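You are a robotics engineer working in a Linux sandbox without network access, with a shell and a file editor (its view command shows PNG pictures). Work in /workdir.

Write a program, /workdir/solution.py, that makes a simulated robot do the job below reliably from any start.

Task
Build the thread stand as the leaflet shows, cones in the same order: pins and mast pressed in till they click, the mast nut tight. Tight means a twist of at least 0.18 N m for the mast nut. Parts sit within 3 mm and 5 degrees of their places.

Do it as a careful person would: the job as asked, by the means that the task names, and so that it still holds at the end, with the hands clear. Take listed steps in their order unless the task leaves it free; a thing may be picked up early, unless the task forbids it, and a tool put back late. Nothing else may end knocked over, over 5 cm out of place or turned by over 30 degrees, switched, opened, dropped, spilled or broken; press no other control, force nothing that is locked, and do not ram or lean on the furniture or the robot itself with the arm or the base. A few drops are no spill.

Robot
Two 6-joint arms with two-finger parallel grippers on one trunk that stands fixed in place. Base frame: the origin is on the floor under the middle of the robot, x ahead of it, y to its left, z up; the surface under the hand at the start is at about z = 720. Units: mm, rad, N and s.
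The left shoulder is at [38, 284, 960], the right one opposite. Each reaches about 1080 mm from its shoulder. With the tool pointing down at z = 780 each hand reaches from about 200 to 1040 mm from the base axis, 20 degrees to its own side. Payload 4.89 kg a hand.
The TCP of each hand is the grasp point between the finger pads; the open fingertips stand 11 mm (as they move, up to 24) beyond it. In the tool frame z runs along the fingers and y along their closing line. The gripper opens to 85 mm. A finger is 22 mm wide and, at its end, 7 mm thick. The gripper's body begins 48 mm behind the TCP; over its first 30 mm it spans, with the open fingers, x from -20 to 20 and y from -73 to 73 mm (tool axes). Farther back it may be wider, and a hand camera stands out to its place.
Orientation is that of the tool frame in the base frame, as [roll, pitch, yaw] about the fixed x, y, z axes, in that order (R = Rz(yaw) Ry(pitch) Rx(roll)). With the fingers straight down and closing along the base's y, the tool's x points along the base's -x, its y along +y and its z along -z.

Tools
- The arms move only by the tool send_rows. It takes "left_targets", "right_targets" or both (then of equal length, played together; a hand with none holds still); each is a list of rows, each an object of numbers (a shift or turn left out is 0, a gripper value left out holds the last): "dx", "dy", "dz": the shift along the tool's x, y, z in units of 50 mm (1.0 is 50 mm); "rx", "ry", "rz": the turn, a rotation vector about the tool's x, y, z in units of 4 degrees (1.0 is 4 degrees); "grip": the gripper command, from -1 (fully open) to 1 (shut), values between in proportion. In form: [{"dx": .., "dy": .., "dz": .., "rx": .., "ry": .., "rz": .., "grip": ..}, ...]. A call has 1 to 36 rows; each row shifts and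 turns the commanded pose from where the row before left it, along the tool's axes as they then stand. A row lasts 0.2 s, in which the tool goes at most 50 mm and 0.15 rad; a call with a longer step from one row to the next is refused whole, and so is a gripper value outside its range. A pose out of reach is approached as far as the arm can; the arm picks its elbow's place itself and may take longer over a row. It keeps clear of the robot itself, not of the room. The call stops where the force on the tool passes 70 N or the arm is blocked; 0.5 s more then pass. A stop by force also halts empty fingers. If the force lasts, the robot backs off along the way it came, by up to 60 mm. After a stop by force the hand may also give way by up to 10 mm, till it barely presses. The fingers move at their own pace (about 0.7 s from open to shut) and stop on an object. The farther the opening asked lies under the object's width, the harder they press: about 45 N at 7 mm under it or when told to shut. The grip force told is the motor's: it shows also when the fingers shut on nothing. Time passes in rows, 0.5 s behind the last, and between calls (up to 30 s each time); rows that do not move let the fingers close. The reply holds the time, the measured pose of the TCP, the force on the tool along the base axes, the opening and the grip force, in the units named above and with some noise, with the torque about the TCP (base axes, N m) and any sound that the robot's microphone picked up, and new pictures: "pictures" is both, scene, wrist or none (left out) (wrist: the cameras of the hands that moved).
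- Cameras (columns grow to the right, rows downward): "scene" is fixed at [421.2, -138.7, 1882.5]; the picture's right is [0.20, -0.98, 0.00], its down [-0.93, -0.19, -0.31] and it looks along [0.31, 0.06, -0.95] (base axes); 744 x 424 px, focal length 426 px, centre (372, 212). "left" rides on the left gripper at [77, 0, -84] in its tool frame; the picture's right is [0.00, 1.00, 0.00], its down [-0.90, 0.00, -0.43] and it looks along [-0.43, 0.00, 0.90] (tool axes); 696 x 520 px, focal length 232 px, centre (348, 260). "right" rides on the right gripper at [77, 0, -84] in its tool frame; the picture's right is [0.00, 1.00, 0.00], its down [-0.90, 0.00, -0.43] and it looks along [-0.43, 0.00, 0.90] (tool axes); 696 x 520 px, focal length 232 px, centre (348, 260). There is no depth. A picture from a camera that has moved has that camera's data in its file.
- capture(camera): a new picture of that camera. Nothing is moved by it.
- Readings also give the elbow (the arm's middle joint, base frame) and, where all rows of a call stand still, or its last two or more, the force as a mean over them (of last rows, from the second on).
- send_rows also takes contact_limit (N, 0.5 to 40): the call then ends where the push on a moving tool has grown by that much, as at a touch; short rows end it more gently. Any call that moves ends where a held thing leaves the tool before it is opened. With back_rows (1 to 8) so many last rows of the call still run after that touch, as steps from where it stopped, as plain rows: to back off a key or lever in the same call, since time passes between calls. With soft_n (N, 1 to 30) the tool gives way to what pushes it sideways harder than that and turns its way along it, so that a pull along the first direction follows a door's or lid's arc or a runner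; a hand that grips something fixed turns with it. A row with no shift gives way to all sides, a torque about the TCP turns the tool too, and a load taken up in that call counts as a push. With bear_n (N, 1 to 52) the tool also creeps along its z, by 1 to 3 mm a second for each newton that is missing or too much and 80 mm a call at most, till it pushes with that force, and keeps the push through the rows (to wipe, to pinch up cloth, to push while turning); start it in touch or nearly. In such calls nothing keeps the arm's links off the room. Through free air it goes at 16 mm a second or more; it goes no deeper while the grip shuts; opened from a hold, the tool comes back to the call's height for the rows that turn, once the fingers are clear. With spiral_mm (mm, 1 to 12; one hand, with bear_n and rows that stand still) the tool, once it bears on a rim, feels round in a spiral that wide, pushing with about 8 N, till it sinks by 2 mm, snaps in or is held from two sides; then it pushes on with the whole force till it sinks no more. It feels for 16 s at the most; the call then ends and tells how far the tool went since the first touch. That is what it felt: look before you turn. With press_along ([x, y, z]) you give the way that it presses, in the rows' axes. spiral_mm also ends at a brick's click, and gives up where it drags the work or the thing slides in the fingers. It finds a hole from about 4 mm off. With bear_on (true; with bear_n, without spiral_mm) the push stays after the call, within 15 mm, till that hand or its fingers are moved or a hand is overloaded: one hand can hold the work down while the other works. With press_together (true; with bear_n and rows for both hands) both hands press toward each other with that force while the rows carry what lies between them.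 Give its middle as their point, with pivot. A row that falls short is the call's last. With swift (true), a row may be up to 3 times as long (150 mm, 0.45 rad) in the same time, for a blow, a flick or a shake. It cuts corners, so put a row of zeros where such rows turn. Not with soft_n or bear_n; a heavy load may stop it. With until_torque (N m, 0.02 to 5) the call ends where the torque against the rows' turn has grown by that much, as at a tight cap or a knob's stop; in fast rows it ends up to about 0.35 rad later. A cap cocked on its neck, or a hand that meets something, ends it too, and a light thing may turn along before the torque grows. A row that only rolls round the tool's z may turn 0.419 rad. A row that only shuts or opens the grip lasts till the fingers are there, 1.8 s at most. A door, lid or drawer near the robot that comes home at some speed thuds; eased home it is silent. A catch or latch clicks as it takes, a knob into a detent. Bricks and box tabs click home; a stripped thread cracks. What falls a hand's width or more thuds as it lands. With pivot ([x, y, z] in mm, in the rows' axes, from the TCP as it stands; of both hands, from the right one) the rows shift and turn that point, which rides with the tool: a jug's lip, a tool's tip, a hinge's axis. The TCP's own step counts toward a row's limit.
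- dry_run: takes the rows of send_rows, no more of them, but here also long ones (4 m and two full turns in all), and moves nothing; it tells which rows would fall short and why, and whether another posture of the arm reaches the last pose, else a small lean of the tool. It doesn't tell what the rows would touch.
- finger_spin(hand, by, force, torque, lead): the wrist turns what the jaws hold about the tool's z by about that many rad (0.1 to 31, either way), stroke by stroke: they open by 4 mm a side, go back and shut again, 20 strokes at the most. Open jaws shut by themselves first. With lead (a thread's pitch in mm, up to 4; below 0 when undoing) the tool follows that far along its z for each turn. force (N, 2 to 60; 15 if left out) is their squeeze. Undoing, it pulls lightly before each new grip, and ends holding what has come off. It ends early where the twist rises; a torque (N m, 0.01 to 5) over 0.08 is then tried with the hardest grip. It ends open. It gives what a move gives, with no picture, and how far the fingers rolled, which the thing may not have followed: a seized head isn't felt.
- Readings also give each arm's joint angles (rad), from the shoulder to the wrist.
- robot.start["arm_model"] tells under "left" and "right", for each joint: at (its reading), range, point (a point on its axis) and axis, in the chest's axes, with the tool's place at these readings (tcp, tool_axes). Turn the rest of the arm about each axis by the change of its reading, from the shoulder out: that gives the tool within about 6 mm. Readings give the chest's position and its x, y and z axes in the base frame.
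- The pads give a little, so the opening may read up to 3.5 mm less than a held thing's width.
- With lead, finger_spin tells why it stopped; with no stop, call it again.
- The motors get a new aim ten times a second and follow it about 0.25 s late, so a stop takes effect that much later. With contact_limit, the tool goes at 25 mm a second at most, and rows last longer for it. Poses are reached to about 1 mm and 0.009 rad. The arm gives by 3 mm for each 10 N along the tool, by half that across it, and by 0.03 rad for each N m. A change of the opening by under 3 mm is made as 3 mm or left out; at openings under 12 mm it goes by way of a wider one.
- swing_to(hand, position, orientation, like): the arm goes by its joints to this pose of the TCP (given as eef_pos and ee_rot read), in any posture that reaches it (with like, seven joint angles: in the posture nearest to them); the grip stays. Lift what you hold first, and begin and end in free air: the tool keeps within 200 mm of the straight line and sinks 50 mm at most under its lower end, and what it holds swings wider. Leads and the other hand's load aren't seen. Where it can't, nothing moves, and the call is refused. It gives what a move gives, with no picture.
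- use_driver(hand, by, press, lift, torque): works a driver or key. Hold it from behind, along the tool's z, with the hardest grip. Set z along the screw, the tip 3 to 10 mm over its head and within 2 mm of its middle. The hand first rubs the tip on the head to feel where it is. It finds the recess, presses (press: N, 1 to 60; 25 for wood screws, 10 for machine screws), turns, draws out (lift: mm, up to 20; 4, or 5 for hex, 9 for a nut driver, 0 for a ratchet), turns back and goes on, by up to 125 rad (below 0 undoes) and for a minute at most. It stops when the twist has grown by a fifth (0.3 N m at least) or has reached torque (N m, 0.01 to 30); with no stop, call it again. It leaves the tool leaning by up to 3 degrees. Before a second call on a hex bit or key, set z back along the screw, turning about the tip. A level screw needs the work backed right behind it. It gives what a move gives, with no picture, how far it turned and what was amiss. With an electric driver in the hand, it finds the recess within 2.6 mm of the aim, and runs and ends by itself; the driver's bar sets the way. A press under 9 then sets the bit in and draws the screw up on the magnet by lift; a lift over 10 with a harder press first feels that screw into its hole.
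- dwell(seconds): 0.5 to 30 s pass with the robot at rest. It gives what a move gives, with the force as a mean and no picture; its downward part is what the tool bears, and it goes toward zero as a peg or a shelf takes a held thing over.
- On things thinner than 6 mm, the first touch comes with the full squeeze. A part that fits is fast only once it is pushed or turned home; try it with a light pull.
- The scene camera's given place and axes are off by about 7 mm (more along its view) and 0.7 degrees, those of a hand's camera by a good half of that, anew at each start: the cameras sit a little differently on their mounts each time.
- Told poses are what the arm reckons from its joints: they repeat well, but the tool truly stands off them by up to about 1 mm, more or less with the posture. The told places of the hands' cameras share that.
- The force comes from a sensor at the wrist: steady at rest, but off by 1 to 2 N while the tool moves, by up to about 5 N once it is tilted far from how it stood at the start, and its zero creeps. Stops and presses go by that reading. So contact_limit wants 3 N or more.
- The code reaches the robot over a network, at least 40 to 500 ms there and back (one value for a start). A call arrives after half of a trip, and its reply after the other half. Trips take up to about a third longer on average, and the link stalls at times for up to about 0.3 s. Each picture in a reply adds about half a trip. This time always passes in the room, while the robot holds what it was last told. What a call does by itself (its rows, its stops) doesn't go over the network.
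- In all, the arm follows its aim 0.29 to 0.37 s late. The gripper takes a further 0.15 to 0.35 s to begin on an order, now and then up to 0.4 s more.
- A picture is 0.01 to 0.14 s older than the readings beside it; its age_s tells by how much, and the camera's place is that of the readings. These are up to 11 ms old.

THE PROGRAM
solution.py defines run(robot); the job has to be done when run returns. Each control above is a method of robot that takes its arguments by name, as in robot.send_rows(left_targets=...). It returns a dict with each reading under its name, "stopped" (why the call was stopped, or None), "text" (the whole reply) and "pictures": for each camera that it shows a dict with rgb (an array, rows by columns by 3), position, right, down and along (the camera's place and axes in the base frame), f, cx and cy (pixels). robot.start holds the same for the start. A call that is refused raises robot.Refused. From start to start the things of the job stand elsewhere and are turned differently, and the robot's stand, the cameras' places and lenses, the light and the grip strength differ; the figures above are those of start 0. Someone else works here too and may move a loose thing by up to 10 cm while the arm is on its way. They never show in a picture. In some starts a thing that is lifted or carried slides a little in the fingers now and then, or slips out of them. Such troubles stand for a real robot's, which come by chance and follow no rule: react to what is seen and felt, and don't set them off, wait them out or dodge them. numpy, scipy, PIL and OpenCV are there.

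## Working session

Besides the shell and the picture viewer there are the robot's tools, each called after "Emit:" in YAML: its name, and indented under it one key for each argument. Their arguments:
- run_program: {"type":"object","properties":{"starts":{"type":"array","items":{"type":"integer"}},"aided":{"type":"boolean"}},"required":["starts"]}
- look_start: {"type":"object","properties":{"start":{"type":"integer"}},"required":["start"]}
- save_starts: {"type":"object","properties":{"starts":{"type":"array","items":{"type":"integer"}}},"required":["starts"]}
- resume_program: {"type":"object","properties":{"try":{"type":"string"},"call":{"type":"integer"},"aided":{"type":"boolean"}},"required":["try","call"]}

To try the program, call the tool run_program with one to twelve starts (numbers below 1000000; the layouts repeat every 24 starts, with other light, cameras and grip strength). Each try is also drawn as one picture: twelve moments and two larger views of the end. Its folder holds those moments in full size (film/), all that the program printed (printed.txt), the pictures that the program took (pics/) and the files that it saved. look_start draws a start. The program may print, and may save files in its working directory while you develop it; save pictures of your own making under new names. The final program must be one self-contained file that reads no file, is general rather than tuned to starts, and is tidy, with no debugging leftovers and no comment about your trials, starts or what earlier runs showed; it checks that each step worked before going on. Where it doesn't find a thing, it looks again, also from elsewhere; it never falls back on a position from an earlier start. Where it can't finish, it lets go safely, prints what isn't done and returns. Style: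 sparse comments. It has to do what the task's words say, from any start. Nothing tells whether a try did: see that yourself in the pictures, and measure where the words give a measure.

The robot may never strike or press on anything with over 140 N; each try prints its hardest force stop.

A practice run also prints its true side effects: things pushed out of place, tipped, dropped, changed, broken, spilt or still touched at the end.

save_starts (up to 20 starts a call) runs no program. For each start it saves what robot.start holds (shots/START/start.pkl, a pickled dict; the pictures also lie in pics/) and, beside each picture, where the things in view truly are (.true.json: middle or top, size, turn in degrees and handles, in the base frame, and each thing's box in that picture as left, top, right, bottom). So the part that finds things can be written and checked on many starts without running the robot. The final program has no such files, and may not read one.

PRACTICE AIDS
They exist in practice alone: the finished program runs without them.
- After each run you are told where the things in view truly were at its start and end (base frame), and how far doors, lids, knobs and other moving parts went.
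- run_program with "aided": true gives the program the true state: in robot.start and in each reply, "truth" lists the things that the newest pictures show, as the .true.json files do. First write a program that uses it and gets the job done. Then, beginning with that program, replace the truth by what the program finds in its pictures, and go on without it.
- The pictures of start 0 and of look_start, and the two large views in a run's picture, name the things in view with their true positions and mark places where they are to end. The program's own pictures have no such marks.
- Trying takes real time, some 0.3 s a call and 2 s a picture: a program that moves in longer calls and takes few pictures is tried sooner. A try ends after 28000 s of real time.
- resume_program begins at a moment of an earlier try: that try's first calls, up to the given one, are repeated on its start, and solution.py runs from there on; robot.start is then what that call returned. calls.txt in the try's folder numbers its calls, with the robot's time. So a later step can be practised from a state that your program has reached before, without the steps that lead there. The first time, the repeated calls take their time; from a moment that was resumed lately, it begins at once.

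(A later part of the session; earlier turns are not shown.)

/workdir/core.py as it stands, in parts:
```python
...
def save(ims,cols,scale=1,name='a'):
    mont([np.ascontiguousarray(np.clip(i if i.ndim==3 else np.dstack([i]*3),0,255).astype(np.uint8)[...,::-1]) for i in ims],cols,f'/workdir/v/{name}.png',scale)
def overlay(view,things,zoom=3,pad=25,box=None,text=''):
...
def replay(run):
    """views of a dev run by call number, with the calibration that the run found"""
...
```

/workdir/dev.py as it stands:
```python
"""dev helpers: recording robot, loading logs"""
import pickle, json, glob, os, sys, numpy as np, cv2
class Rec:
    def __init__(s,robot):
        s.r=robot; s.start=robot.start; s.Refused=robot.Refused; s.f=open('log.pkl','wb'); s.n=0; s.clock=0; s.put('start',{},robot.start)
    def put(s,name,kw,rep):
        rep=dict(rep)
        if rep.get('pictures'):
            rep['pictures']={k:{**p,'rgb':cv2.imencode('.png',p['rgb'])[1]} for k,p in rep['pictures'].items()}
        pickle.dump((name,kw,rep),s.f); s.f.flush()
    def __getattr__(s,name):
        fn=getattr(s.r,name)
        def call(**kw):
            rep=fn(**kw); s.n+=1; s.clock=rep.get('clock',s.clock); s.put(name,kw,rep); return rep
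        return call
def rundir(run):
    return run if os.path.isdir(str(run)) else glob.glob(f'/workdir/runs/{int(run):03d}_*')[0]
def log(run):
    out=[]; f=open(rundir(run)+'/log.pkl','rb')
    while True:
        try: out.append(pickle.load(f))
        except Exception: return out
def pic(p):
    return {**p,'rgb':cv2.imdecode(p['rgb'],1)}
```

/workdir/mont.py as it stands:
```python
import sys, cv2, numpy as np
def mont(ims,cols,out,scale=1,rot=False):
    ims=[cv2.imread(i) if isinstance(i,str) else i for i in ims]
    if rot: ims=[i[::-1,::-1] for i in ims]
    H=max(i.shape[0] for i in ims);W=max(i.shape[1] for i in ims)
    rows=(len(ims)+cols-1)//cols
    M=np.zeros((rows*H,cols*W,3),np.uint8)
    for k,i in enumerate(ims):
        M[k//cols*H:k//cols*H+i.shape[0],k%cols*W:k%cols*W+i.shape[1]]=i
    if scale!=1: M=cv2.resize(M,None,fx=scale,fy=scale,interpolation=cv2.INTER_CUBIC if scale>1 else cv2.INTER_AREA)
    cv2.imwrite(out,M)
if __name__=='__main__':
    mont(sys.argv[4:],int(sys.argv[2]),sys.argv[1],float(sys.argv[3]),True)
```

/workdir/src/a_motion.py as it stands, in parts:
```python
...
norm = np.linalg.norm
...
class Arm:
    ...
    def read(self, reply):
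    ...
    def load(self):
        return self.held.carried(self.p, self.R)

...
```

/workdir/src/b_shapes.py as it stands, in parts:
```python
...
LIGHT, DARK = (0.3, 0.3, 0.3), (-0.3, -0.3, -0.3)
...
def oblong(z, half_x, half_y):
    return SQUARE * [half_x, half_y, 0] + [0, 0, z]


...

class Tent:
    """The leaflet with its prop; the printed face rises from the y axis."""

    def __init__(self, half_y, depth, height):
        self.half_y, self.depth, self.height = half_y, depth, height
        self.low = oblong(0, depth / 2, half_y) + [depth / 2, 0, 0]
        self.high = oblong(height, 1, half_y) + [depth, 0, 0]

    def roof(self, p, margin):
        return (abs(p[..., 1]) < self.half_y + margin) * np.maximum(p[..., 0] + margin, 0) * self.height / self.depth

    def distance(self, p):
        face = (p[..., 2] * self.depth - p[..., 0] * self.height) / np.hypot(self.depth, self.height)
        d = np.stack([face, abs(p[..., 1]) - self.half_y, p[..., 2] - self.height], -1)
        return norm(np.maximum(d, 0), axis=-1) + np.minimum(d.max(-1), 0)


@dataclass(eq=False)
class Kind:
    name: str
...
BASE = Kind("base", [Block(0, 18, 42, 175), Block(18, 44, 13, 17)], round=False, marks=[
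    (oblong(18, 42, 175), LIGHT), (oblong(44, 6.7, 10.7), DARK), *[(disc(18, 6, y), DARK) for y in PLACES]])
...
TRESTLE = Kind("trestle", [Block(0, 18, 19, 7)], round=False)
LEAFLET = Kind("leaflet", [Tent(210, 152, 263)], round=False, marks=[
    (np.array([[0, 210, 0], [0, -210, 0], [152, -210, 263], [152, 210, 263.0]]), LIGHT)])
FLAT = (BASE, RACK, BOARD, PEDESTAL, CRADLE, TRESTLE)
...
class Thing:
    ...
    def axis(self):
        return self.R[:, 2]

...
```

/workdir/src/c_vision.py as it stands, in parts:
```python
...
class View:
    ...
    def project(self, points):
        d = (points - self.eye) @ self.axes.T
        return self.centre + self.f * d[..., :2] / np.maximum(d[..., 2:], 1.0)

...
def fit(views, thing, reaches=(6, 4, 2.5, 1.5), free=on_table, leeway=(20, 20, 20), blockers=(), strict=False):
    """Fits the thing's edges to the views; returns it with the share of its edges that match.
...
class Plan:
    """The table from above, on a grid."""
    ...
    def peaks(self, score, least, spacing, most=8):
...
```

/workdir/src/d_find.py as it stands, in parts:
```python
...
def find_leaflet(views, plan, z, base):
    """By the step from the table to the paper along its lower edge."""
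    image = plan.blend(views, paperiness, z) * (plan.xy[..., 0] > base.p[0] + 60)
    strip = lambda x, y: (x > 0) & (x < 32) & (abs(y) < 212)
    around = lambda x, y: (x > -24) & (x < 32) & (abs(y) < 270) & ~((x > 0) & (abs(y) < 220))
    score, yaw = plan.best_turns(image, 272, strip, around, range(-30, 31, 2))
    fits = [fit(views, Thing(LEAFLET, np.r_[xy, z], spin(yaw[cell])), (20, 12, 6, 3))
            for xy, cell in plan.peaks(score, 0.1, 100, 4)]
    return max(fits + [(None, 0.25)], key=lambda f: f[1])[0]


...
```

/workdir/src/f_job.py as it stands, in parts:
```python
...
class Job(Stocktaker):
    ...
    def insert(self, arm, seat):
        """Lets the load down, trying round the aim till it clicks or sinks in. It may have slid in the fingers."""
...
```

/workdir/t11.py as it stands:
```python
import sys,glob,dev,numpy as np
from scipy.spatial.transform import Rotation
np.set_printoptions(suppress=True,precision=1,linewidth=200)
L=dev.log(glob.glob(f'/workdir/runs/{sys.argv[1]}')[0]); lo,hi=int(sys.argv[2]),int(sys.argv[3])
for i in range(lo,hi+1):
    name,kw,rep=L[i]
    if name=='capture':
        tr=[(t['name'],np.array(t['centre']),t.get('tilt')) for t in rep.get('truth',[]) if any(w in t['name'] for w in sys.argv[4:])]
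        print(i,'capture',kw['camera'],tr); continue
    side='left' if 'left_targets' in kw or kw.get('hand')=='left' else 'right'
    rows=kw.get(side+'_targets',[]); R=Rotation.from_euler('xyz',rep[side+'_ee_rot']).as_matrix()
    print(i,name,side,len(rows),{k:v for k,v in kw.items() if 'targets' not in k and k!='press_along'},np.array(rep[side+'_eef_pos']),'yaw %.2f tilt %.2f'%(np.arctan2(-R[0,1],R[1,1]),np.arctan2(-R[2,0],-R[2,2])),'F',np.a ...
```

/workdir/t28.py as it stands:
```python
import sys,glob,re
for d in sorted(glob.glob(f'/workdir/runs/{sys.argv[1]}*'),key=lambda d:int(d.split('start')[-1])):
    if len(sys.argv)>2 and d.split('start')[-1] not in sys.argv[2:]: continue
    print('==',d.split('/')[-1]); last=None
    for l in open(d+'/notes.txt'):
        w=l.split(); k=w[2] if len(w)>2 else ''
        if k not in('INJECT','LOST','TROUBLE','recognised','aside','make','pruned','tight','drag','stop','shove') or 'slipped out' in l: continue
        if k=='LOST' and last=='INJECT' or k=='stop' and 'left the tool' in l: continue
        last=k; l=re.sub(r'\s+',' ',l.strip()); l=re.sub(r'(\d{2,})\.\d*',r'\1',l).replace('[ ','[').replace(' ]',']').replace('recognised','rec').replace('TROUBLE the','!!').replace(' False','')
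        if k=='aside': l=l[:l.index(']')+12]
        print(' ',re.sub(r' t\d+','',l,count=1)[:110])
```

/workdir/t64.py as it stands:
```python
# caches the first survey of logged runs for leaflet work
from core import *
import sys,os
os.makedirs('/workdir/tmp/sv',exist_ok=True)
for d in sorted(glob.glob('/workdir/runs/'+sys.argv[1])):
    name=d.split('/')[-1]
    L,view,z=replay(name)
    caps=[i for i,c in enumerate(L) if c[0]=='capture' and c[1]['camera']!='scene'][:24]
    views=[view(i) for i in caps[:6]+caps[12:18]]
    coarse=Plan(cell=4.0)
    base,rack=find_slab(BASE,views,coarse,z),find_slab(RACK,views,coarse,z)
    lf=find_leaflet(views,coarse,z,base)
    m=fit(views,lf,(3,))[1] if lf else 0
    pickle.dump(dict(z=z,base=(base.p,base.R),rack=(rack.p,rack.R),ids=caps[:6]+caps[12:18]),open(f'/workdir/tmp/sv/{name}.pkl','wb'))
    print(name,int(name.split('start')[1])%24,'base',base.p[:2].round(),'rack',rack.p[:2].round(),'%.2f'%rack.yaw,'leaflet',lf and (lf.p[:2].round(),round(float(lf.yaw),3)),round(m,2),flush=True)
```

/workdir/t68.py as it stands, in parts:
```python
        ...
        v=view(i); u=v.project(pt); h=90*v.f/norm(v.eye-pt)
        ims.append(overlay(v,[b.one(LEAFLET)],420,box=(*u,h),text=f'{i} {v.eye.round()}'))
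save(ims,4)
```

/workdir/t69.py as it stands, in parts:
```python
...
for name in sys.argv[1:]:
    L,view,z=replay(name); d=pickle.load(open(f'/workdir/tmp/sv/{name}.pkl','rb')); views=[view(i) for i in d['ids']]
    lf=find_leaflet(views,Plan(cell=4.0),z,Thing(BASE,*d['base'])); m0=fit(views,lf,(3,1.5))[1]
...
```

```bash
cd /workdir && python - <<'EOF'
p='src/b_shapes.py'; s=open(p).read()
a=s.index('class Tent:'); b=s.index('@dataclass(eq=False)\nclass Kind')
s=s[:a]+'''class Tent:
    """The leaflet with its prop; the printed face rises from over the y axis."""

    def __init__(self, z0, z1, depth, half_y):
        self.z, self.half_y, self.slope = (z0, z1), half_y, (z1 - z0) / depth
        self.low = oblong(z0, depth / 2, half_y) + [depth / 2, 0, 0]
        self.high = oblong(z1, 1, half_y) + [depth, 0, 0]

    def roof(self, p, margin):
        x = p[..., 0] + margin
        return (abs(p[..., 1]) < self.half_y + margin) * (x > 0) * (self.z[0] + x * self.slope)

    def distance(self, p):
        face = (p[..., 2] - self.z[0] - p[..., 0] * self.slope) / np.hypot(1, self.slope)
        d = np.stack([face, abs(p[..., 1]) - self.half_y, p[..., 2] - self.z[1]], -1)
        return norm(np.maximum(d, 0), axis=-1) + np.minimum(d.max(-1), 0)


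'''+s[b:]
s=s.replace('''[Tent(210, 152, 263)], round=False, marks=[
    (np.array([[0, 210, 0], [0, -210, 0], [152, -210, 263], [152, 210, 263.0]]), LIGHT)])''','''[Tent(5, 266, 151, 210)], round=False, marks=[
    (np.array([[0, 210, 5], [0, -210, 5], [151, -210, 266], [151, 210, 266.0]]), LIGHT)])''')
open(p,'w').write(s)
p='src/d_find.py'; s=open(p).read()
s=s.replace("(20, 12, 6, 3))\n            for xy, cell in plan.peaks(score, 0.1, 100, 4)]","(20, 12, 6, 3, 2))\n            for xy, cell in plan.peaks(score, 0.1, 100, 4)]")
s=s.replace("[(None, 0.25)]","[(None, 0.3)]")
open(p,'w').write(s)
EOF
grep -n "\.depth\|Tent" src/*.py; export OMP_NUM_THREADS=1; timeout 560 python t64.py '0[23][0589]_start1[3-7]*' | cut -c1-130 > tmp/lf.log; awk '{print $1,$2,$(NF-4),$(NF-3),$(NF-2),$(NF-1),$NF}' tmp/lf.log; cat rp1.log rp2.log
```

```text
src/b_shapes.py:48:class Tent:
src/b_shapes.py:111:LEAFLET = Kind("leaflet", [Tent(5, 266, 151, 210)], round=False, marks=[
025_start132 12 (array([ 894., -412.]), -0.019) 0.71
025_start133 13 (array([ 999., -410.]), -0.029) 0.85
025_start134 14 (array([ 996., -271.]), 0.003) 0.77
025_start135 15 (array([ 983., -359.]), 0.018) 0.72
025_start136 16 (array([ 979., -389.]), 0.041) 0.75
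025_start137 17 (array([ 989., -290.]), -0.067) 0.91
025_start138 18 (array([ 990., -203.]), 0.013) 0.55
025_start139 19 (array([ 949., -348.]), -0.027) 0.37
025_start140 20 (array([ 984., -260.]), -0.02) 0.92
025_start141 21 (array([ 948., -273.]), -0.024) 0.82
025_start142 22 (array([ 945., -251.]), 0.002) 0.83
025_start143 23 leaflet (array([1044., -302.]), 0.04) 0.87
028_start144 0 (array([ 998., -342.]), -0.029) 0.87
028_start145 1 (array([ 945., -351.]), -0.002) 0.86
028_start146 2 (array([ 994., -228.]), -0.038) 0.89
028_start147 3 (array([ 997., -357.]), 0.026) 0.76
028_start148 4 (array([ 995., -250.]), 0.003) 0.81
028_start149 5 (array([ 975., -219.]), -0.013) 0.47
028_start150 6 (array([ 945., -299.]), -0.001) 0.79
028_start151 7 (array([ 945., -201.]), -0.002) 0.79
028_start152 8 (array([ 937., -302.]), -0.056) 0.92
028_start153 9 (array([ 927., -158.]), -0.006) 0.54
028_start154 10 (array([ 944., -350.]), -0.002) 0.72
028_start155 11 (array([ 996., -300.]), -0.001) 0.82
029_start156 12 (array([ 893., -411.]), -0.025) 0.88
029_start157 13 (array([ 999., -409.]), -0.033) 0.78
029_start158 14 (array([ 994., -271.]), 0.005) 0.85
029_start159 15 (array([ 982., -357.]), 0.016) 0.88
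029_start160 16 (array([ 980., -389.]), 0.039) 0.68
029_start161 17 (array([ 989., -291.]), -0.069) 0.89
029_start162 18 (array([ 987., -201.]), -0.011) 0.81
029_start163 19 (array([ 944., -350.]), -0.004) 0.71
029_start164 20 (array([ 985., -261.]), -0.016) 0.82
029_start165 21 (array([ 949., -273.]), -0.024) 0.93
029_start166 22 (array([ 945., -249.]), 0.0) 0.9
029_start167 23 leaflet (array([1044., -302.]), 0.04) 0.75
030_start168 0 (array([ 998., -342.]), -0.028) 0.91
030_start169 1 (array([ 944., -349.]), 0.001) 0.86
030_start170 2 (array([ 994., -229.]), -0.036) 0.76
030_start171 3 (array([ 998., -358.]), 0.024) 0.87
030_start172 4 (array([ 995., -250.]), -0.008) 0.78
030_start173 5 (array([ 974., -308.]), -0.015) 0.68
030_start174 6 (array([ 944., -301.]), -0.002) 0.7
030_start175 7 (array([ 943., -200.]), 0.002) 0.8
030_start176 8 (array([ 937., -300.]), -0.055) 0.87
030_start177 9 (array([ 927., -249.]), -0.006) 0.77
030_start178 10 (array([ 944., -351.]), -0.002) 0.69
030_start179 11 (array([ 997., -299.]), -0.002) 0.84
031_start186 8 cases
031_start182 13 cases
031_start184 ended Done() 963 964
031_start184 11 cases
```

```bash
cd /workdir && sed -i 's/plan.peaks(score, 0.1, 100, 4)\]/plan.peaks(score, 0.1, 25, 14)]/' src/d_find.py && cat > t70.py <<'EOF'
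from core import *
import sys
for name in sys.argv[1:]:
    L,view,z=replay(name); d=pickle.load(open(f'/workdir/tmp/sv/{name}.pkl','rb')); views=[view(i) for i in d['ids']]
    t0=time.time(); lf=find_leaflet(views,Plan(cell=4.0),z,Thing(BASE,*d['base']))
    print(name,lf.p,round(lf.yaw,3),round(fit(views,lf,(3,))[1],2),round(time.time()-t0,1),flush=True)
EOF
export OMP_NUM_THREADS=1; python t70.py 025_start13{8,9} 028_start1{49,53} 031_start18{0,4} 030_start173
```

```text
025_start138 [ 986.21 -201.47  720.37] -0.009 0.79 5.8
025_start139 [ 944.11 -349.49  719.83] 0.001 0.72 4.7
028_start149 [ 973.82 -309.75  720.03] -0.015 0.81 4.4
028_start153 [ 926.79 -249.4   719.98] -0.008 0.91 4.2
031_start180 [ 893.88 -411.92  719.76] -0.026 0.79 3.4
031_start184 [ 979.   -387.98  720.89] 0.037 0.66 2.9
030_start173 [ 974.16 -308.46  719.93] -0.015 0.68 3.2
```

```bash
cd /workdir && python t28.py 031 182 2>&1 | cut -c1-170 | grep -v " rec pin .* -\?0\.[01][0-9] " | head -60; python t28.py 031 184 2>&1 | cut -c1-170 | grep -v " rec pin .* -\?0\.[01][0-9] "| head -50
```

```text
== 031_start182
  79 INJECT pin [873 -247 794]
  134 rec pin [895 -204 724] [0.14, -0.99, 0.0] 0.60 1.23
  134 aside pin [622 -310 724] 15 right [
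  146 LOST pin [886 -158 767] 0.00 39 None
  197 rec pin [894 -208 724] [-0.1, 1.0, -0.0] 0.74 1.42
  197 shove pin 4.42 right [886 -143 746 0.1 0.] [5.4 -56 0.]
  257 rec pin [898 -247 724] [-0.1, 0.99, -0.0] 0.52 1.22
  257 shove pin inf left [871 -184 746 -3. -0.9] [5.7 -56 0.]
  257 !! pin is out of reach
  306 rec pin [898 -247 724] [0.11, -0.99, -0.0] 0.52 1.32
  306 shove pin inf right [883 -184 745 0.1 0.] [6.1 -56 0.]
  306 !! pin is out of reach
  355 rec pin [898 -249 724] [-0.11, 0.99, 0.0] 0.59 1.12
  355 shove pin inf None None None
  355 !! pin is out of reach
  404 rec pin [898 -249 724] [-0.1, 0.99, 0.0] 0.51 1.30
  404 shove pin inf left [871 -186 746 -3. -0.9] [5.8 -56 0.]
  404 !! pin is out of reach
  453 rec pin [898 -248 724] [0.1, -0.99, -0.0] 0.53 1.31
  453 shove pin inf right [884 -184 745 0.1 0.] [5.7 -56 0.]
  453 !! pin is out of reach
  502 rec pin [898 -247 724] [0.1, -0.99, 0.0] 0.54 1.30
  502 shove pin inf right [883 -183 745 0.1 0.] [5.7 -56 0.]
  502 !! pin is out of reach
  550 rec pin [898 -248 724] [-0.1, 0.99, 0.0] 0.57 1.12
  550 shove pin inf left [871 -185 746 -3. -0.9] [5.8 -56 0.]
  550 !! pin is out of reach
  599 rec pin [898 -248 724] [0.1, -1.0, 0.0] 0.54 1.37
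  599 shove pin inf right [884 -184 745 0.1 0.] [5.5 -56 0.]
  599 !! pin is out of reach
  648 rec pin [898 -248 724] [-0.11, 0.99, -0.0] 0.52 1.34
  648 shove pin inf None None None
  648 !! pin is out of reach
  697 rec pin [898 -249 724] [-0.11, 0.99, 0.0] 0.54 1.14
  697 shove pin inf None None None
  697 !! pin is out of reach
  746 rec pin [898 -247 724] [0.11, -0.99, -0.0] 0.54 1.31
== 031_start184
  105 INJECT pin [868 -349 783]
  161 rec pin [997 -388 767] [0.16, 0.02, 0.99] 0.54 1.27
  172 rec brown cone [893 -346 781] [-0.72, 0.61, -0.33] 0.29 0.94
  183 rec brown cone [929 -369 785] [-0.14, -0.99, -0.1] 0.34 0.87
  221 rec brown cone [929 -412 785] [0.07, 0.99, -0.1] 0.24 1.12
  232 rec brown cone [950 -296 784] [0.9, 0.14, -0.41] 0.35 1.10
  242 rec brown cone [750 -362 749] [0.99, -0.13, -0.1] 0.22 0.95
  246 !! pin is not where it was
  295 rec pin [833 -294 729] [-0.54, 0.84, -0.01] 0.78 1.31
  305 rec brown cone [924 -374 785] [-0.14, 0.99, -0.1] 0.28 0.68
  341 rec brown cone [781 -375 749] [-0.98, 0.2, -0.1] 0.24 0.94
  351 rec brown cone [891 -345 817] [0.02, 0.73, 0.68] 0.28 0.82
  362 rec brown cone [929 -407 785] [0.07, -0.99, -0.1] 0.27 0.76
  421 INJECT pin [880 -176 770]
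  476 rec pin [878 -128 725] [-0.17, 0.99, -0.0] 0.74 1.29
  486 rec brown cone [989 -311 764] [0.8, -0.23, -0.55] 0.32 1.02
  496 rec brown cone [929 -319 785] [-0.02, 1.0, -0.1] 0.25 0.67
  506 rec brown cone [928 -353 785] [-0.06, -0.99, -0.1] 0.32 0.66
  566 INJECT pin [862 -55 770]
  623 rec pin [878 -16 725] [0.15, 0.99, -0.0] 0.58 1.60
  630 !! pin is not where it was
  679 rec pin [878 -16 725] [-0.15, -0.99, -0.0] 0.58 1.61
  713 INJECT pin [845 -143 770]
  762 rec pin [1026 -131 725] [0.22, 0.98, 0.0] 0.56 1.35
  762 aside pin [495 65 725] 6.64 right
  771 !! hand met something on its way to the pin
  810 aside pin [496 -25 725] 7.47 right
  819 !! hand met something on its way to the pin
  858 aside pin [495 65 725] 8.72 right
  867 !! hand met something on its way to the pin
  906 aside pin [495 -25 725] 10 right [
  915 !! hand met something on its way to the pin
  954 aside pin [495 65 725] 12 right [
  963 !! hand met something on its way to the pin
```

```bash
cd /workdir && python t28.py 031 188 2>&1 | cut -c1-170 | grep -v " rec pin .* -\?0\.[01][0-9] " | head -50; python t28.py 031 190 2>&1 | cut -c1-170 | grep -v " rec pin .* -\?0\.[01][0-9] "| head -70
```

```text
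== 031_start188
  68 aside nut [577 0. 719] 1.11 right
  95 INJECT pin [863 -267 794]
  150 rec pin [818 -285 728] [-0.92, 0.4, -0.0] 0.49 0.92
  175 !! pin is not where it was
  224 rec pin [818 -285 729] [-0.91, 0.41, -0.01] 0.45 1.18
  251 !! pin is not where it was
  299 rec pin [818 -285 729] [-0.91, 0.4, -0.01] 0.48 0.68
  309 rec pin [817 -285 730] [-0.91, 0.4, 0.04] 0.58 0.42
  324 !! pin is not where it was
  373 rec pin [819 -285 728] [-0.91, 0.4, -0.0] 0.48 0.48
  398 !! pin is not where it was
  447 rec pin [818 -285 728] [-0.91, 0.4, -0.0] 0.49 0.43
  473 !! pin is not where it was
  521 rec pin [817 -285 728] [-0.92, 0.4, -0.0] 0.45 0.49
  546 !! pin is not where it was
  595 rec pin [818 -285 728] [0.91, -0.41, -0.0] 0.49 0.29
  605 rec pin [817 -285 731] [-0.91, 0.41, 0.05] 0.57 0.17
  620 !! pin is not where it was
  669 rec pin [818 -285 728] [0.92, -0.39, -0.0] 0.48 0.27
  679 rec pin [817 -285 729] [-0.91, 0.41, -0.0] 0.56 0.11
  695 !! pin is not where it was
  743 rec pin [837 -293 728] [0.92, -0.39, -0.0] 0.46 0.20
  753 rec pin [817 -285 729] [0.91, -0.4, -0.01] 0.49 0.08
  815 !! pin was not found
  863 rec pin [835 -293 728] [0.92, -0.4, 0.0] 0.46 0.18
  920 rec pin [728 3.4 725] [0.07, -1.0, -0.0] 0.20 0.74
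  941 !! pin was not found
  988 rec pin [818 -285 728] [-0.92, 0.4, 0.0] 0.46 0.14
  998 rec pin [817 -285 729] [-0.92, 0.4, 0.01] 0.51 0.05
== 031_start190
  79 INJECT pin [773 -157 770]
  144 rec pin [779 -132 743] [0.19, -0.98, 0.0] 0.44 0.48
  187 INJECT pin [822 -199 770]
  252 rec pin [806 -156 725] [0.17, -0.99, 0.0] 0.48 0.82
  262 rec pin [805 -157 725] [0.14, -0.99, -0.0] 0.57 0.75
  294 INJECT pin [854 -205 782]
  349 rec pin [829 -168 725] [0.59, -0.81, -0.0] 0.73 1.02
  360 INJECT pin [789 -23 767]
  415 rec pin [858 -66 725] [0.79, -0.61, -0.0] 0.75 0.84
  426 INJECT pin [768 81 768]
  482 rec pin [857 89 725] [1.0, 0.03, -0.01] 0.71 1.47
  482 aside pin [477 -25 725] 4.48 left 
  493 INJECT pin [584 33 798]
  548 rec pin [698 -91 727] [0.04, -1.0, 0.05] 0.61 1.09
  548 shove pin 5.99 right [691 -26 746 0. 0.] [2.4 -57 0.]
  608 rec pin [699 -132 725] [-0.02, -1.0, 0.0] 0.53 1.38
  621 !! fingers did not close on the pin
  669 rec pin [696 -129 725] [0.05, 1.0, -0.0] 0.57 1.02
  669 aside pin [532 180 725] 14 right [
  713 INJECT pin [689 -32 767]
  769 rec pin [691 40 725] [0.19, 0.98, -0.0] 0.68 1.63
  769 shove pin 0.17 left [687 107 753 -0.2 0.6] [-19 -100 0.]
  828 rec pin [691 40 725] [0.19, 0.98, 0.0] 0.69 1.76
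  828 shove pin 0.80 right [687 107 753 3. -0.6] [-19 -100 0.]
  889 rec pin [691 40 725] [0.18, 0.98, -0.0] 0.71 1.78
  889 shove pin 6.00 left [687 107 753 -0.2 0.6] [-18 -100 0.]
  897 stop stopped in row 5 (left hand): the force on the tool passed its limit at 70 N (the readings [688 113 7
  948 rec pin [691 40 725] [-0.19, -0.98, 0.0] 0.68 1.74
  948 shove pin inf None None None
  948 !! pin is out of reach
  996 rec pin [691 40 725] [-0.19, -0.98, 0.0] 0.69 1.36
```

```bash
cd /workdir && export OMP_NUM_THREADS=1; python t11.py 031_start190 769 781 | cut -c1-200;  python t11.py 031_start190 889 899 | cut -c1-200; grep -E "^(77[0-9]|78[0-9]|89[0-9]) " runs/031_start190/notes.txt | cut -c1-200; cat > t71.py <<'EOF'
# crops round a point: RUN x y z half ids...
from core import *
import sys
L,view,z=replay(sys.argv[1]); pt=np.array(sys.argv[2:5],float); ims=[]
for i in map(int,sys.argv[6:]):
    v=view(i); u=v.project(pt); h=float(sys.argv[5])*v.f/norm(v.eye-pt)
    ims.append(overlay(v,[],500,box=(*u,h),text=f'{i} {v.eye.round()}'))
save(ims,4)
EOF
python t11.py 031_start190 755 769 | grep capture
```

```text
769 send_rows left 9 {} [ 639.    39.  1022.7] yaw 2.07 tilt 0.01 F [-1.7  0.2 -0.2] w 85.1 0.2  []
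770 send_rows left 19 {} [687.8 106.2 885.7] yaw -0.20 tilt 0.61 F [-1.5  0.6  0.2] w 85.1 0.0  []
771 send_rows left 1 {} [687.7 106.6 885.4] yaw -0.20 tilt 0.61 F [-1.5  0.3  0.4] w 0.0 33.3  []
772 dwell right 0 {'seconds': 0.5} [ 481.2 -599.9 1092.5] yaw 0.01 tilt -0.00 F [-0.1 -0.4  0.2] w 85.1 0.0  []
773 capture left []
774 send_rows left 6 {} [687.5 107.6 822.6] yaw -0.20 tilt 0.61 F [-1.7  0.7  0.6] w 0.0 32.8  []
775 capture left []
776 send_rows left 2 {} [681.9 101.3 808.2] yaw -0.07 tilt 0.61 F [-0.9  0.2  0.4] w 0.0 32.7  []
777 send_rows left 5 {'contact_limit': 6} [681.7 101.7 752.8] yaw -0.07 tilt 0.61 F [-1.4  0.4  0.7] w 0.0 32.8  []
778 send_rows left 3 {'contact_limit': 8} [661.4   1.9 752. ] yaw -0.07 tilt 0.61 F [-0.8  0.4  0.6] w 0.0 33.5  []
779 send_rows left 3 {} [662.8   4.9 821.8] yaw -0.07 tilt 0.61 F [-1.1  0.1  0. ] w 0.0 32.8  []
780 send_rows left 14 {} [ 643.4  429.  1064.1] yaw -0.01 tilt -0.00 F [-1.8 -0.6  0. ] w 0.0 33.4  []
781 send_rows left 1 {} [ 643.5  428.7 1064. ] yaw -0.01 tilt -0.00 F [-1.7 -0.4 -0.1] w 84.7 0.1  []
889 send_rows left 8 {} [ 748.9  -46.6 1022.3] yaw -0.02 tilt -0.00 F [-1.8 -0.1 -0.1] w 84.7 0.0  []
890 send_rows left 12 {} [687.5 108.4 886.8] yaw -0.19 tilt 0.61 F [-2.2 -0.1  0.7] w 84.7 0.1  []
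891 send_rows left 1 {} [687.7 108.3 887.2] yaw -0.19 tilt 0.61 F [-2.   0.   0.2] w 0.0 33.0  []
892 dwell right 0 {'seconds': 0.5} [ 481.6 -602.1 1091.2] yaw 0.00 tilt -0.01 F [ 0.  -0.7  0.6] w 85.1 0.0  []
893 capture left []
894 send_rows left 6 {} [688.  107.9 822.7] yaw -0.19 tilt 0.61 F [-2.5 -0.1  0.8] w 0.0 32.6  []
895 capture left []
896 send_rows left 2 {} [689.1 114.2 807.4] yaw -0.21 tilt 0.61 F [-2.2 -0.1  0.4] w 0.0 33.6  []
897 send_rows left 5 {'contact_limit': 6} [688.7 113.9 756.8] yaw -0.21 tilt 0.61 F [-2.3  0.3  0.9] w 6.4 2.0 ft hand): the force on the tool passed its limit at 70 N (th []
898 send_rows left 3 {'contact_limit': 8} [670.5  14.2 755.6] yaw -0.21 tilt 0.61 F [-2.2  0.2  0.3] w 0.0 0.1  []
899 send_rows left 3 {} [671.2  18.2 826.3] yaw -0.21 tilt 0.61 F [-1.3  0.4  0.3] w 0.0 0.1  []
773 t1727 locate pin [-0.7  0.2  0. ] -0.27 0.81
775 t1730 locate pin [ 9.1 -6.3  0. ] 13.00 0.77
777 t1734 reach pin left [681.7 100.8 753.   -0.1   0.6] [-0.   0.9 -0.2] False [-1.4  0.4  0.7]
893 t1996 locate pin [-0.   5.1  0. ] -1.29 0.82
895 t1999 locate pin [0.3 0.6 0. ] -0.44 0.80
897 t2004 stop stopped in row 5 (left hand): the force on the tool passed its limit at 70 N (the readings [688.7 113.9 756.8] [-2.3  0.3  0.9]
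897 t2004 reach pin left [689.4 113.4 753.   -0.2   0.6] [-0.7  0.5  3.8] True [-2.3  0.3  0.9]
755 capture right []
758 capture right []
762 capture left []
765 capture left []
768 capture left []
```

```bash
cd /workdir && export OMP_NUM_THREADS=1; python t71.py 031_start190 691 50 725 130 762 765 768 773 775 893 895; python - <<'EOF'
import sys; sys.path.insert(0,'/workdir')
import dev,glob
L=dev.log(glob.glob('/workdir/runs/031_start190')[0]); print(L[897][2]['text'][-600:]); print(L[897][1])
EOF
cat rp1.log rp2.log
```

```text
ght_ft_force: [-0.1, -0.5, 0.7]
right_wrist_torque: [0.04, -0.03, 0.01]
right_grip_width: 85.1
right_gripper_force: 0.0
right_joint angles: [-0.702, -0.115, 0.0, 1.81, 1.693, 1.574, -0.705]
right_elbow: [26.8, -382.9, 1382.0]
left joints allow a turn about the tool's z of: [2.967, -2.967]
chest position: [-0.2, -0.1, 960.3]
chest axes: [[1.0, 0.0, 0.0001], [0.0, 1.0, 0.0001], [-0.0001, -0.0001, 1.0]]
stops so far: 1, the hardest at 70 N
stopped in row 5 (left hand): the force on the tool passed its limit at 70 N (the readings are from after the stop); the commanded pose is now the measured one
{'left_targets': [{'dx': 0.1261868159972352, 'dy': -1.7238712807850136e-16, 'dz': 0.1802134497435859, 'rx': -1.43335940484553e-15, 'ry': 8.145301620926103e-17, 'rz': -1.9938283375723234e-15}, {'dx': 0.1261868159972352, 'dy': -1.7285597891277831e-16, 'dz': 0.1802134497435859, 'rx': -4.353935127793981e-17, 'ry': 4.790223513921852e-16, 'rz': -2.337715994644831e-16}, {'dx': 0.1261868159972352, 'dy': -1.7134434805287075e-16, 'dz': 0.1802134497435859, 'rx': 1.3517224662276836e-17, 'ry': 4.790223513921852e-16, 'rz': -1.0811218222044138e-17}, {'dx': 0.1261868159972352, 'dy': -1.710790427250344e-16, 'dz': 0.1802134497435859, 'rx': 6.4423222213777015e-18, 'ry':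 4.790223513921852e-16, 'rz': -5.8573182008282355e-18}, {'dx': 0.1261868159972352, 'dy': -1.7094639006111624e-16, 'dz': 0.1802134497435859, 'rx': 2.9048710009288403e-18, 'ry': 4.790223513921852e-16, 'rz': -3.380368190218872e-18}], 'contact_limit': 6}
031_start186 8 cases
031_start182 13 cases
031_start184 ended Done() 963 964
031_start184 11 cases
```

View /workdir/v/a.png

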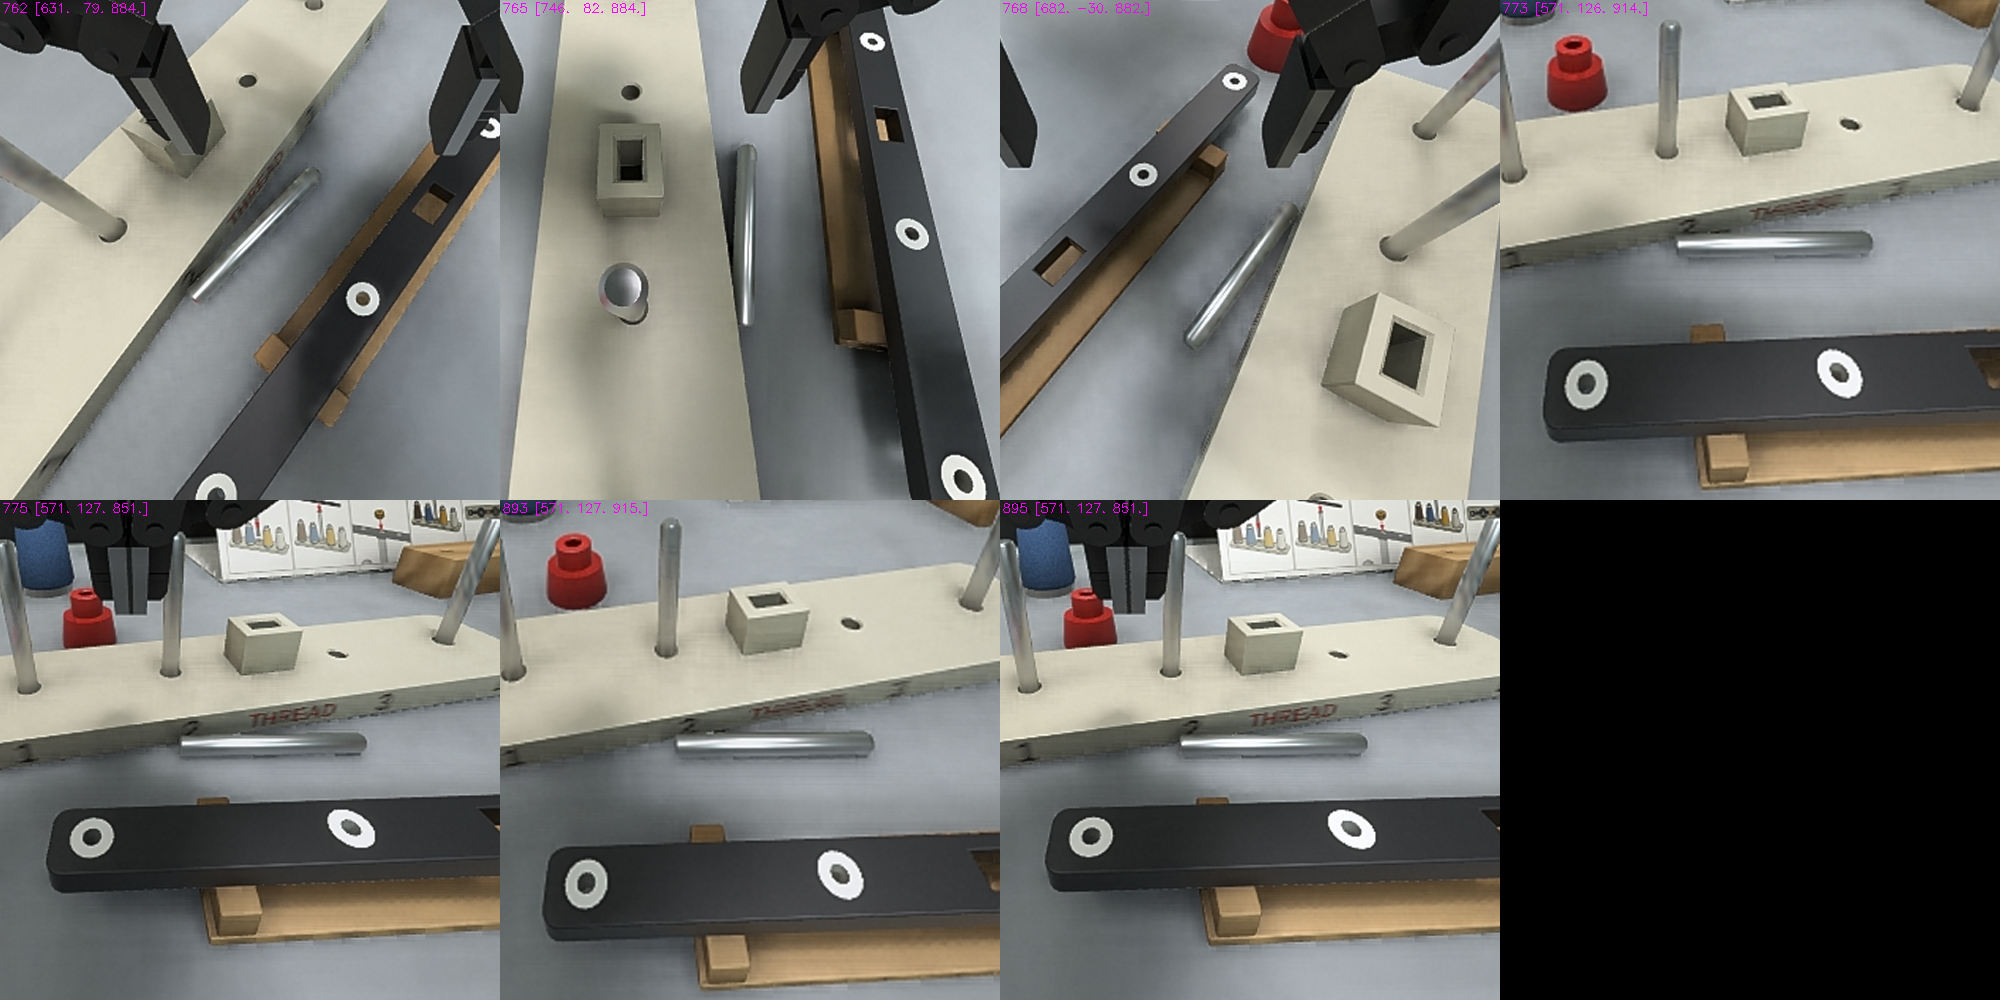

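```bash
cd /workdir && export OMP_NUM_THREADS=1; grep -E "^(1[5-7][0-9]|2[2-5][0-9]|3[0-2][0-9]) " runs/031_start188/notes.txt | cut -c1-220; python t11.py 031_start188 141 175 | grep capture; python t11.py 031_start182 247 257 | grep capture; cat t54.py; cat t58.py
```

```text
150 t323 recognised pin [ 818.5 -285.9  728.8] [-0.92, 0.4, -0.0] 0.49 0.92 False
161 t354 recognised pin [ 921.2 -313.6  770.6] [0.0, 0.0, 1.0] 0.11 0.88 True
171 t375 recognised pin [ 797.8 -116.   770.6] [0.0, 0.0, 1.0] 0.05 -0.08 True
171 t375 stock [('base', array([798.,  19.])), ('pin', array([ 919., -224.])), ('pin', array([ 920., -269.])), ('pin', array([ 922., -359.])), ('mast', array([ 924., -409.])), ('pad', array([ 737., -228.])), ('pad', arra
171 t375 ==== pin 12.54 3.83 right [ 775.8 -275.5  750.4    0.1    0.7] [ 803.8 -127.   815.8   -1.1   -0.9]
175 t384 locate pin [ 4.3 -8.7  0. ] 7.52 0.35
175 t384 TROUBLE the pin is not where it was
224 t488 recognised pin [ 818.  -285.3  729.5] [-0.91, 0.41, -0.01] 0.45 1.18 False
235 t519 recognised pin [ 921.2 -313.8  770.6] [0.0, 0.0, 1.0] 0.13 0.02 True
246 t546 recognised pin [797.6  73.9 770.6] [0.0, 0.0, 1.0] 0.04 -0.09 True
246 t546 stock [('base', array([798.,  19.])), ('pin', array([ 919., -224.])), ('pin', array([ 920., -269.])), ('pin', array([ 922., -359.])), ('mast', array([ 924., -409.])), ('pad', array([ 737., -228.])), ('pad', arra
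246 t546 ==== pin 14.58 3.75 left [ 775.2 -274.5  750.3   -3.1   -0.7] [785.1 155.6 815.8  -0.1   0.9]
251 t561 locate pin [ 8.2 -1.   0. ] 3.86 0.22
251 t561 TROUBLE the pin is not where it was
309 t682 recognised pin [ 817.9 -285.2  730.2] [-0.91, 0.4, 0.04] 0.58 0.42 False
320 t713 recognised pin [ 921.3 -313.5  770.6] [0.0, 0.0, 1.0] 0.15 -0.01 True
320 t713 stock [('base', array([798.,  19.])), ('pin', array([ 919., -224.])), ('pin', array([ 920., -268.])), ('pin', array([ 922., -358.])), ('mast', array([ 924., -408.])), ('pad', array([ 737., -228.])), ('pad', arra
320 t713 ==== pin 13.51 4.56 right [ 780.2 -273.3  751.4    0.1    0.4] [792.1  59.  811.6  -1.9  -1.2]
324 t722 locate pin [ 1.4 -9.8  0. ] 7.19 0.33
324 t722 TROUBLE the pin is not where it was
143 capture right []
146 capture right []
149 capture right []
153 capture right []
156 capture right []
160 capture right []
164 capture right []
167 capture right []
170 capture right []
175 capture right []
249 capture right []
252 capture right []
256 capture right []
# planner sweep over random resting poses. argv: kinds(comma) n layouts...
from t8 import *
import core,os
cv2.setNumThreads(1)
K={k.name:k for k in PARTS}
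class Fin(Exception): pass
def at(arm,q): arm.q=q.copy(); arm.aim=q.copy(); arm.p=q[:3].copy(); arm.R=tool_axes(q)
def staged(i,kind,rng):
    j=job(i); b=j.bench
    for a in j.arms: a.table=720; a.jaws=lambda w:None; at(a,j.station(a,HOME))
    for m in j.missing(): b.seats.remove(m)
    n=sum(s.kind is kind for s in b.seats); k=rng.integers(n)
    while True:
        s=b.seats[0]; part=next(t for t in b.loose(s.kind) if str(t)==str(s)); b.things.remove(part)
        if s.kind is kind:
            if k==0: return j,part,s
            k-=1
        b.fill(s)
def sample(j,part,seat,rng):
    b=j.bench; kind=part.kind
    for _ in range(300):
        u=rng.uniform(0,1); post=kind.postures[rng.integers(len(kind.postures))]
        xy=part.p[:2]*(1-u)+seat.p[:2]*u+rng.normal(size=2)*(50 if kind in(MAST,GUIDE,PAD) else 75)
        t=b.rest(part,post,xy,rng.uniform(-np.pi,np.pi)); sk=t.skin
        if sk[:,0].max()>b.wall or sk[:,0].min()<400 or abs(sk[:,1]).max()>620: continue
        slope=abs(np.arcsin((t.R@post.T)[2,0]))
        if slope>(0.3 if kind in(MAST,GUIDE,PIN,PAD) else .05): continue
        if min(o.distance(sk+UP).min() for o in b.things if not(o.kind in FLAT))>0 and min(o.distance(sk+UP*.5).min() for o in b.things if o.kind in FLAT)>-3: return t
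def solve(j,t):
    b=j.bench; out=[]; b.things.append(t); j.strays.append(t); j.prepared_for=t.kind
    def pick(way):
        arm=way.arm; arm.width=way.hold[0].opening
        for a in j.arms: at(a,j.station(a,HOME))
        g=b.route(arm,backed_off(way.q,70),arm.width)[2]
        if g<0: out.append(f'RGAP{g:.0f}')
        at(arm,way.q); arm.width=way.hold[0].width
        arm.held,arm.hold=as_held(way.part,way.hold[0],arm),way.hold; b.things.remove(way.part); at(arm,moved(way.q,UP*b.rise(way.part))); j.c=way.cost
    def put(way,h):
        arm=way.arm; g=b.low_route(arm,holding(arm,way.part,way.q[3],h))[1]
        if g<0: out.append(f'GAP{g:.0f}')
        arm.held=None
    def put_down(way): put(way,25); b.things.append(way.part); j.strays.append(way.part); out.append(f'aside({way.part.kind.name[:2]} {j.c+way.cost:.0f})')
    def mount(arm):
        way=cheapest(w for s in b.seats if str(s)==str(arm.held) for w in b.ways(arm,s,[arm.hold],True))
        put(way,SEATS[way.part.kind].hover); out.append(f'ok{j.c+way.cost:.0f}'); raise Fin
    def shove(part):
        shoves=[s for arm in j.arms for s in b.shoves(arm,part)]
        way,stroke=min(shoves,key=lambda s:s[0].cost,default=(Way(np.inf),None))
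        if way.cost==np.inf: return False
        b.things.remove(part); post=min(part.kind.postures,key=lambda p:min(norm(spin(y)@p-part.R) for y in np.radians(np.arange(0,360,5))))
        n=part.shifted(stroke*(1-12/norm(stroke))); n.p[2]+=b.ground(n.skin).max()-n.skin[:,2].min()
        b.things.append(n); j.strays.append(n); out.append(f'shove{norm(stroke):.0f}'); return True
    j.pick,j.put_down,j.mount,j.shove=pick,put_down,mount,shove
    try:
        for n in range(6): j.step()
        out.append('FAIL loop')
    except Fin: pass
    except Trouble as e: out.append('FAIL')
    return ' '.join(out)
def make(i,name,seed):
    rng=np.random.default_rng([i,seed,len(name),ord(name[0])]); j,part,seat=staged(i,K[name],rng); return j,sample(j,part,seat,rng)
def one(a):
    j,t=make(*a); t0=time.time()
    if t is None: return f'{a} none'
    d=f'{a} {(t.middle-j.base.p).round()} at {t.middle[:2].round()} ax{t.axis.round(1)} y{t.R[2,1]:.0f}'
    return f'{d} -> {solve(j,t)} {time.time()-t0:.0f}s'
if __name__=='__main__':
    if os.environ.get('CASES'): jobs=eval(os.environ['CASES'])
    else: jobs=[(i,name,s) for name in sys.argv[1].split(',') for i in ([int(a) for a in sys.argv[3:]] or range(24)) for s in range(int(sys.argv[2]))]
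    with Pool(2) as p:
        for l in p.imap(one,jobs): print(l,flush=True)
# planner on masts fallen towards the leaflet
import t54
from t54 import *
def sample(j,part,seat,rng):
    b=j.bench; leaf=b.one(LEAFLET)
    for _ in range(3000):
        u=rng.uniform(0,1); post=MAST.postures[rng.integers(2)]; yaw=rng.normal()*.5
        foot=part.p*(1-u)+seat.p*u+rng.normal(size=3)*35
        t=b.rest(part,post,(foot+110*heading(yaw))[:2],yaw); sk=t.skin
        if sk[:,0].max()>b.wall or t.axis[2]<0.15 or leaf.distance(sk).min()>1 or t.axis[2]>.7: continue
        if min(o.distance(sk+UP).min() for o in b.things if o.kind not in FLAT+(LEAFLET,))>0 and min(o.distance(sk+UP*.5).min() for o in b.things if o.kind in FLAT)>-3 and (sk[:,2]-b.ground(sk)).min()<2: return t
t54.sample=sample
if __name__=='__main__':
    with Pool(2) as p:
        for l in p.imap(one,[(i,'mast',0) for i in range(24)]): print(l,flush=True)
```

```bash
cd /workdir && export OMP_NUM_THREADS=1; python t71.py 031_start188 818 -285 728 110 143 146 149 175 251 324 >/dev/null; cp v/a.png v/b1.png; python t71.py 031_start182 898 -230 725 130 249 252 256 ; cp v/a.png v/b2.png; python - <<'EOF'
import cv2,numpy as np
a,b=cv2.imread('/workdir/v/b1.png'),cv2.imread('/workdir/v/b2.png')
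b=np.pad(b,((0,0),(0,a.shape[1]-b.shape[1]),(0,0)))
cv2.imwrite('/workdir/v/a.png',cv2.resize(np.r_[a,b],None,fx=.85,fy=.85,interpolation=cv2.INTER_AREA))
EOF
```

```text
(no output)
```

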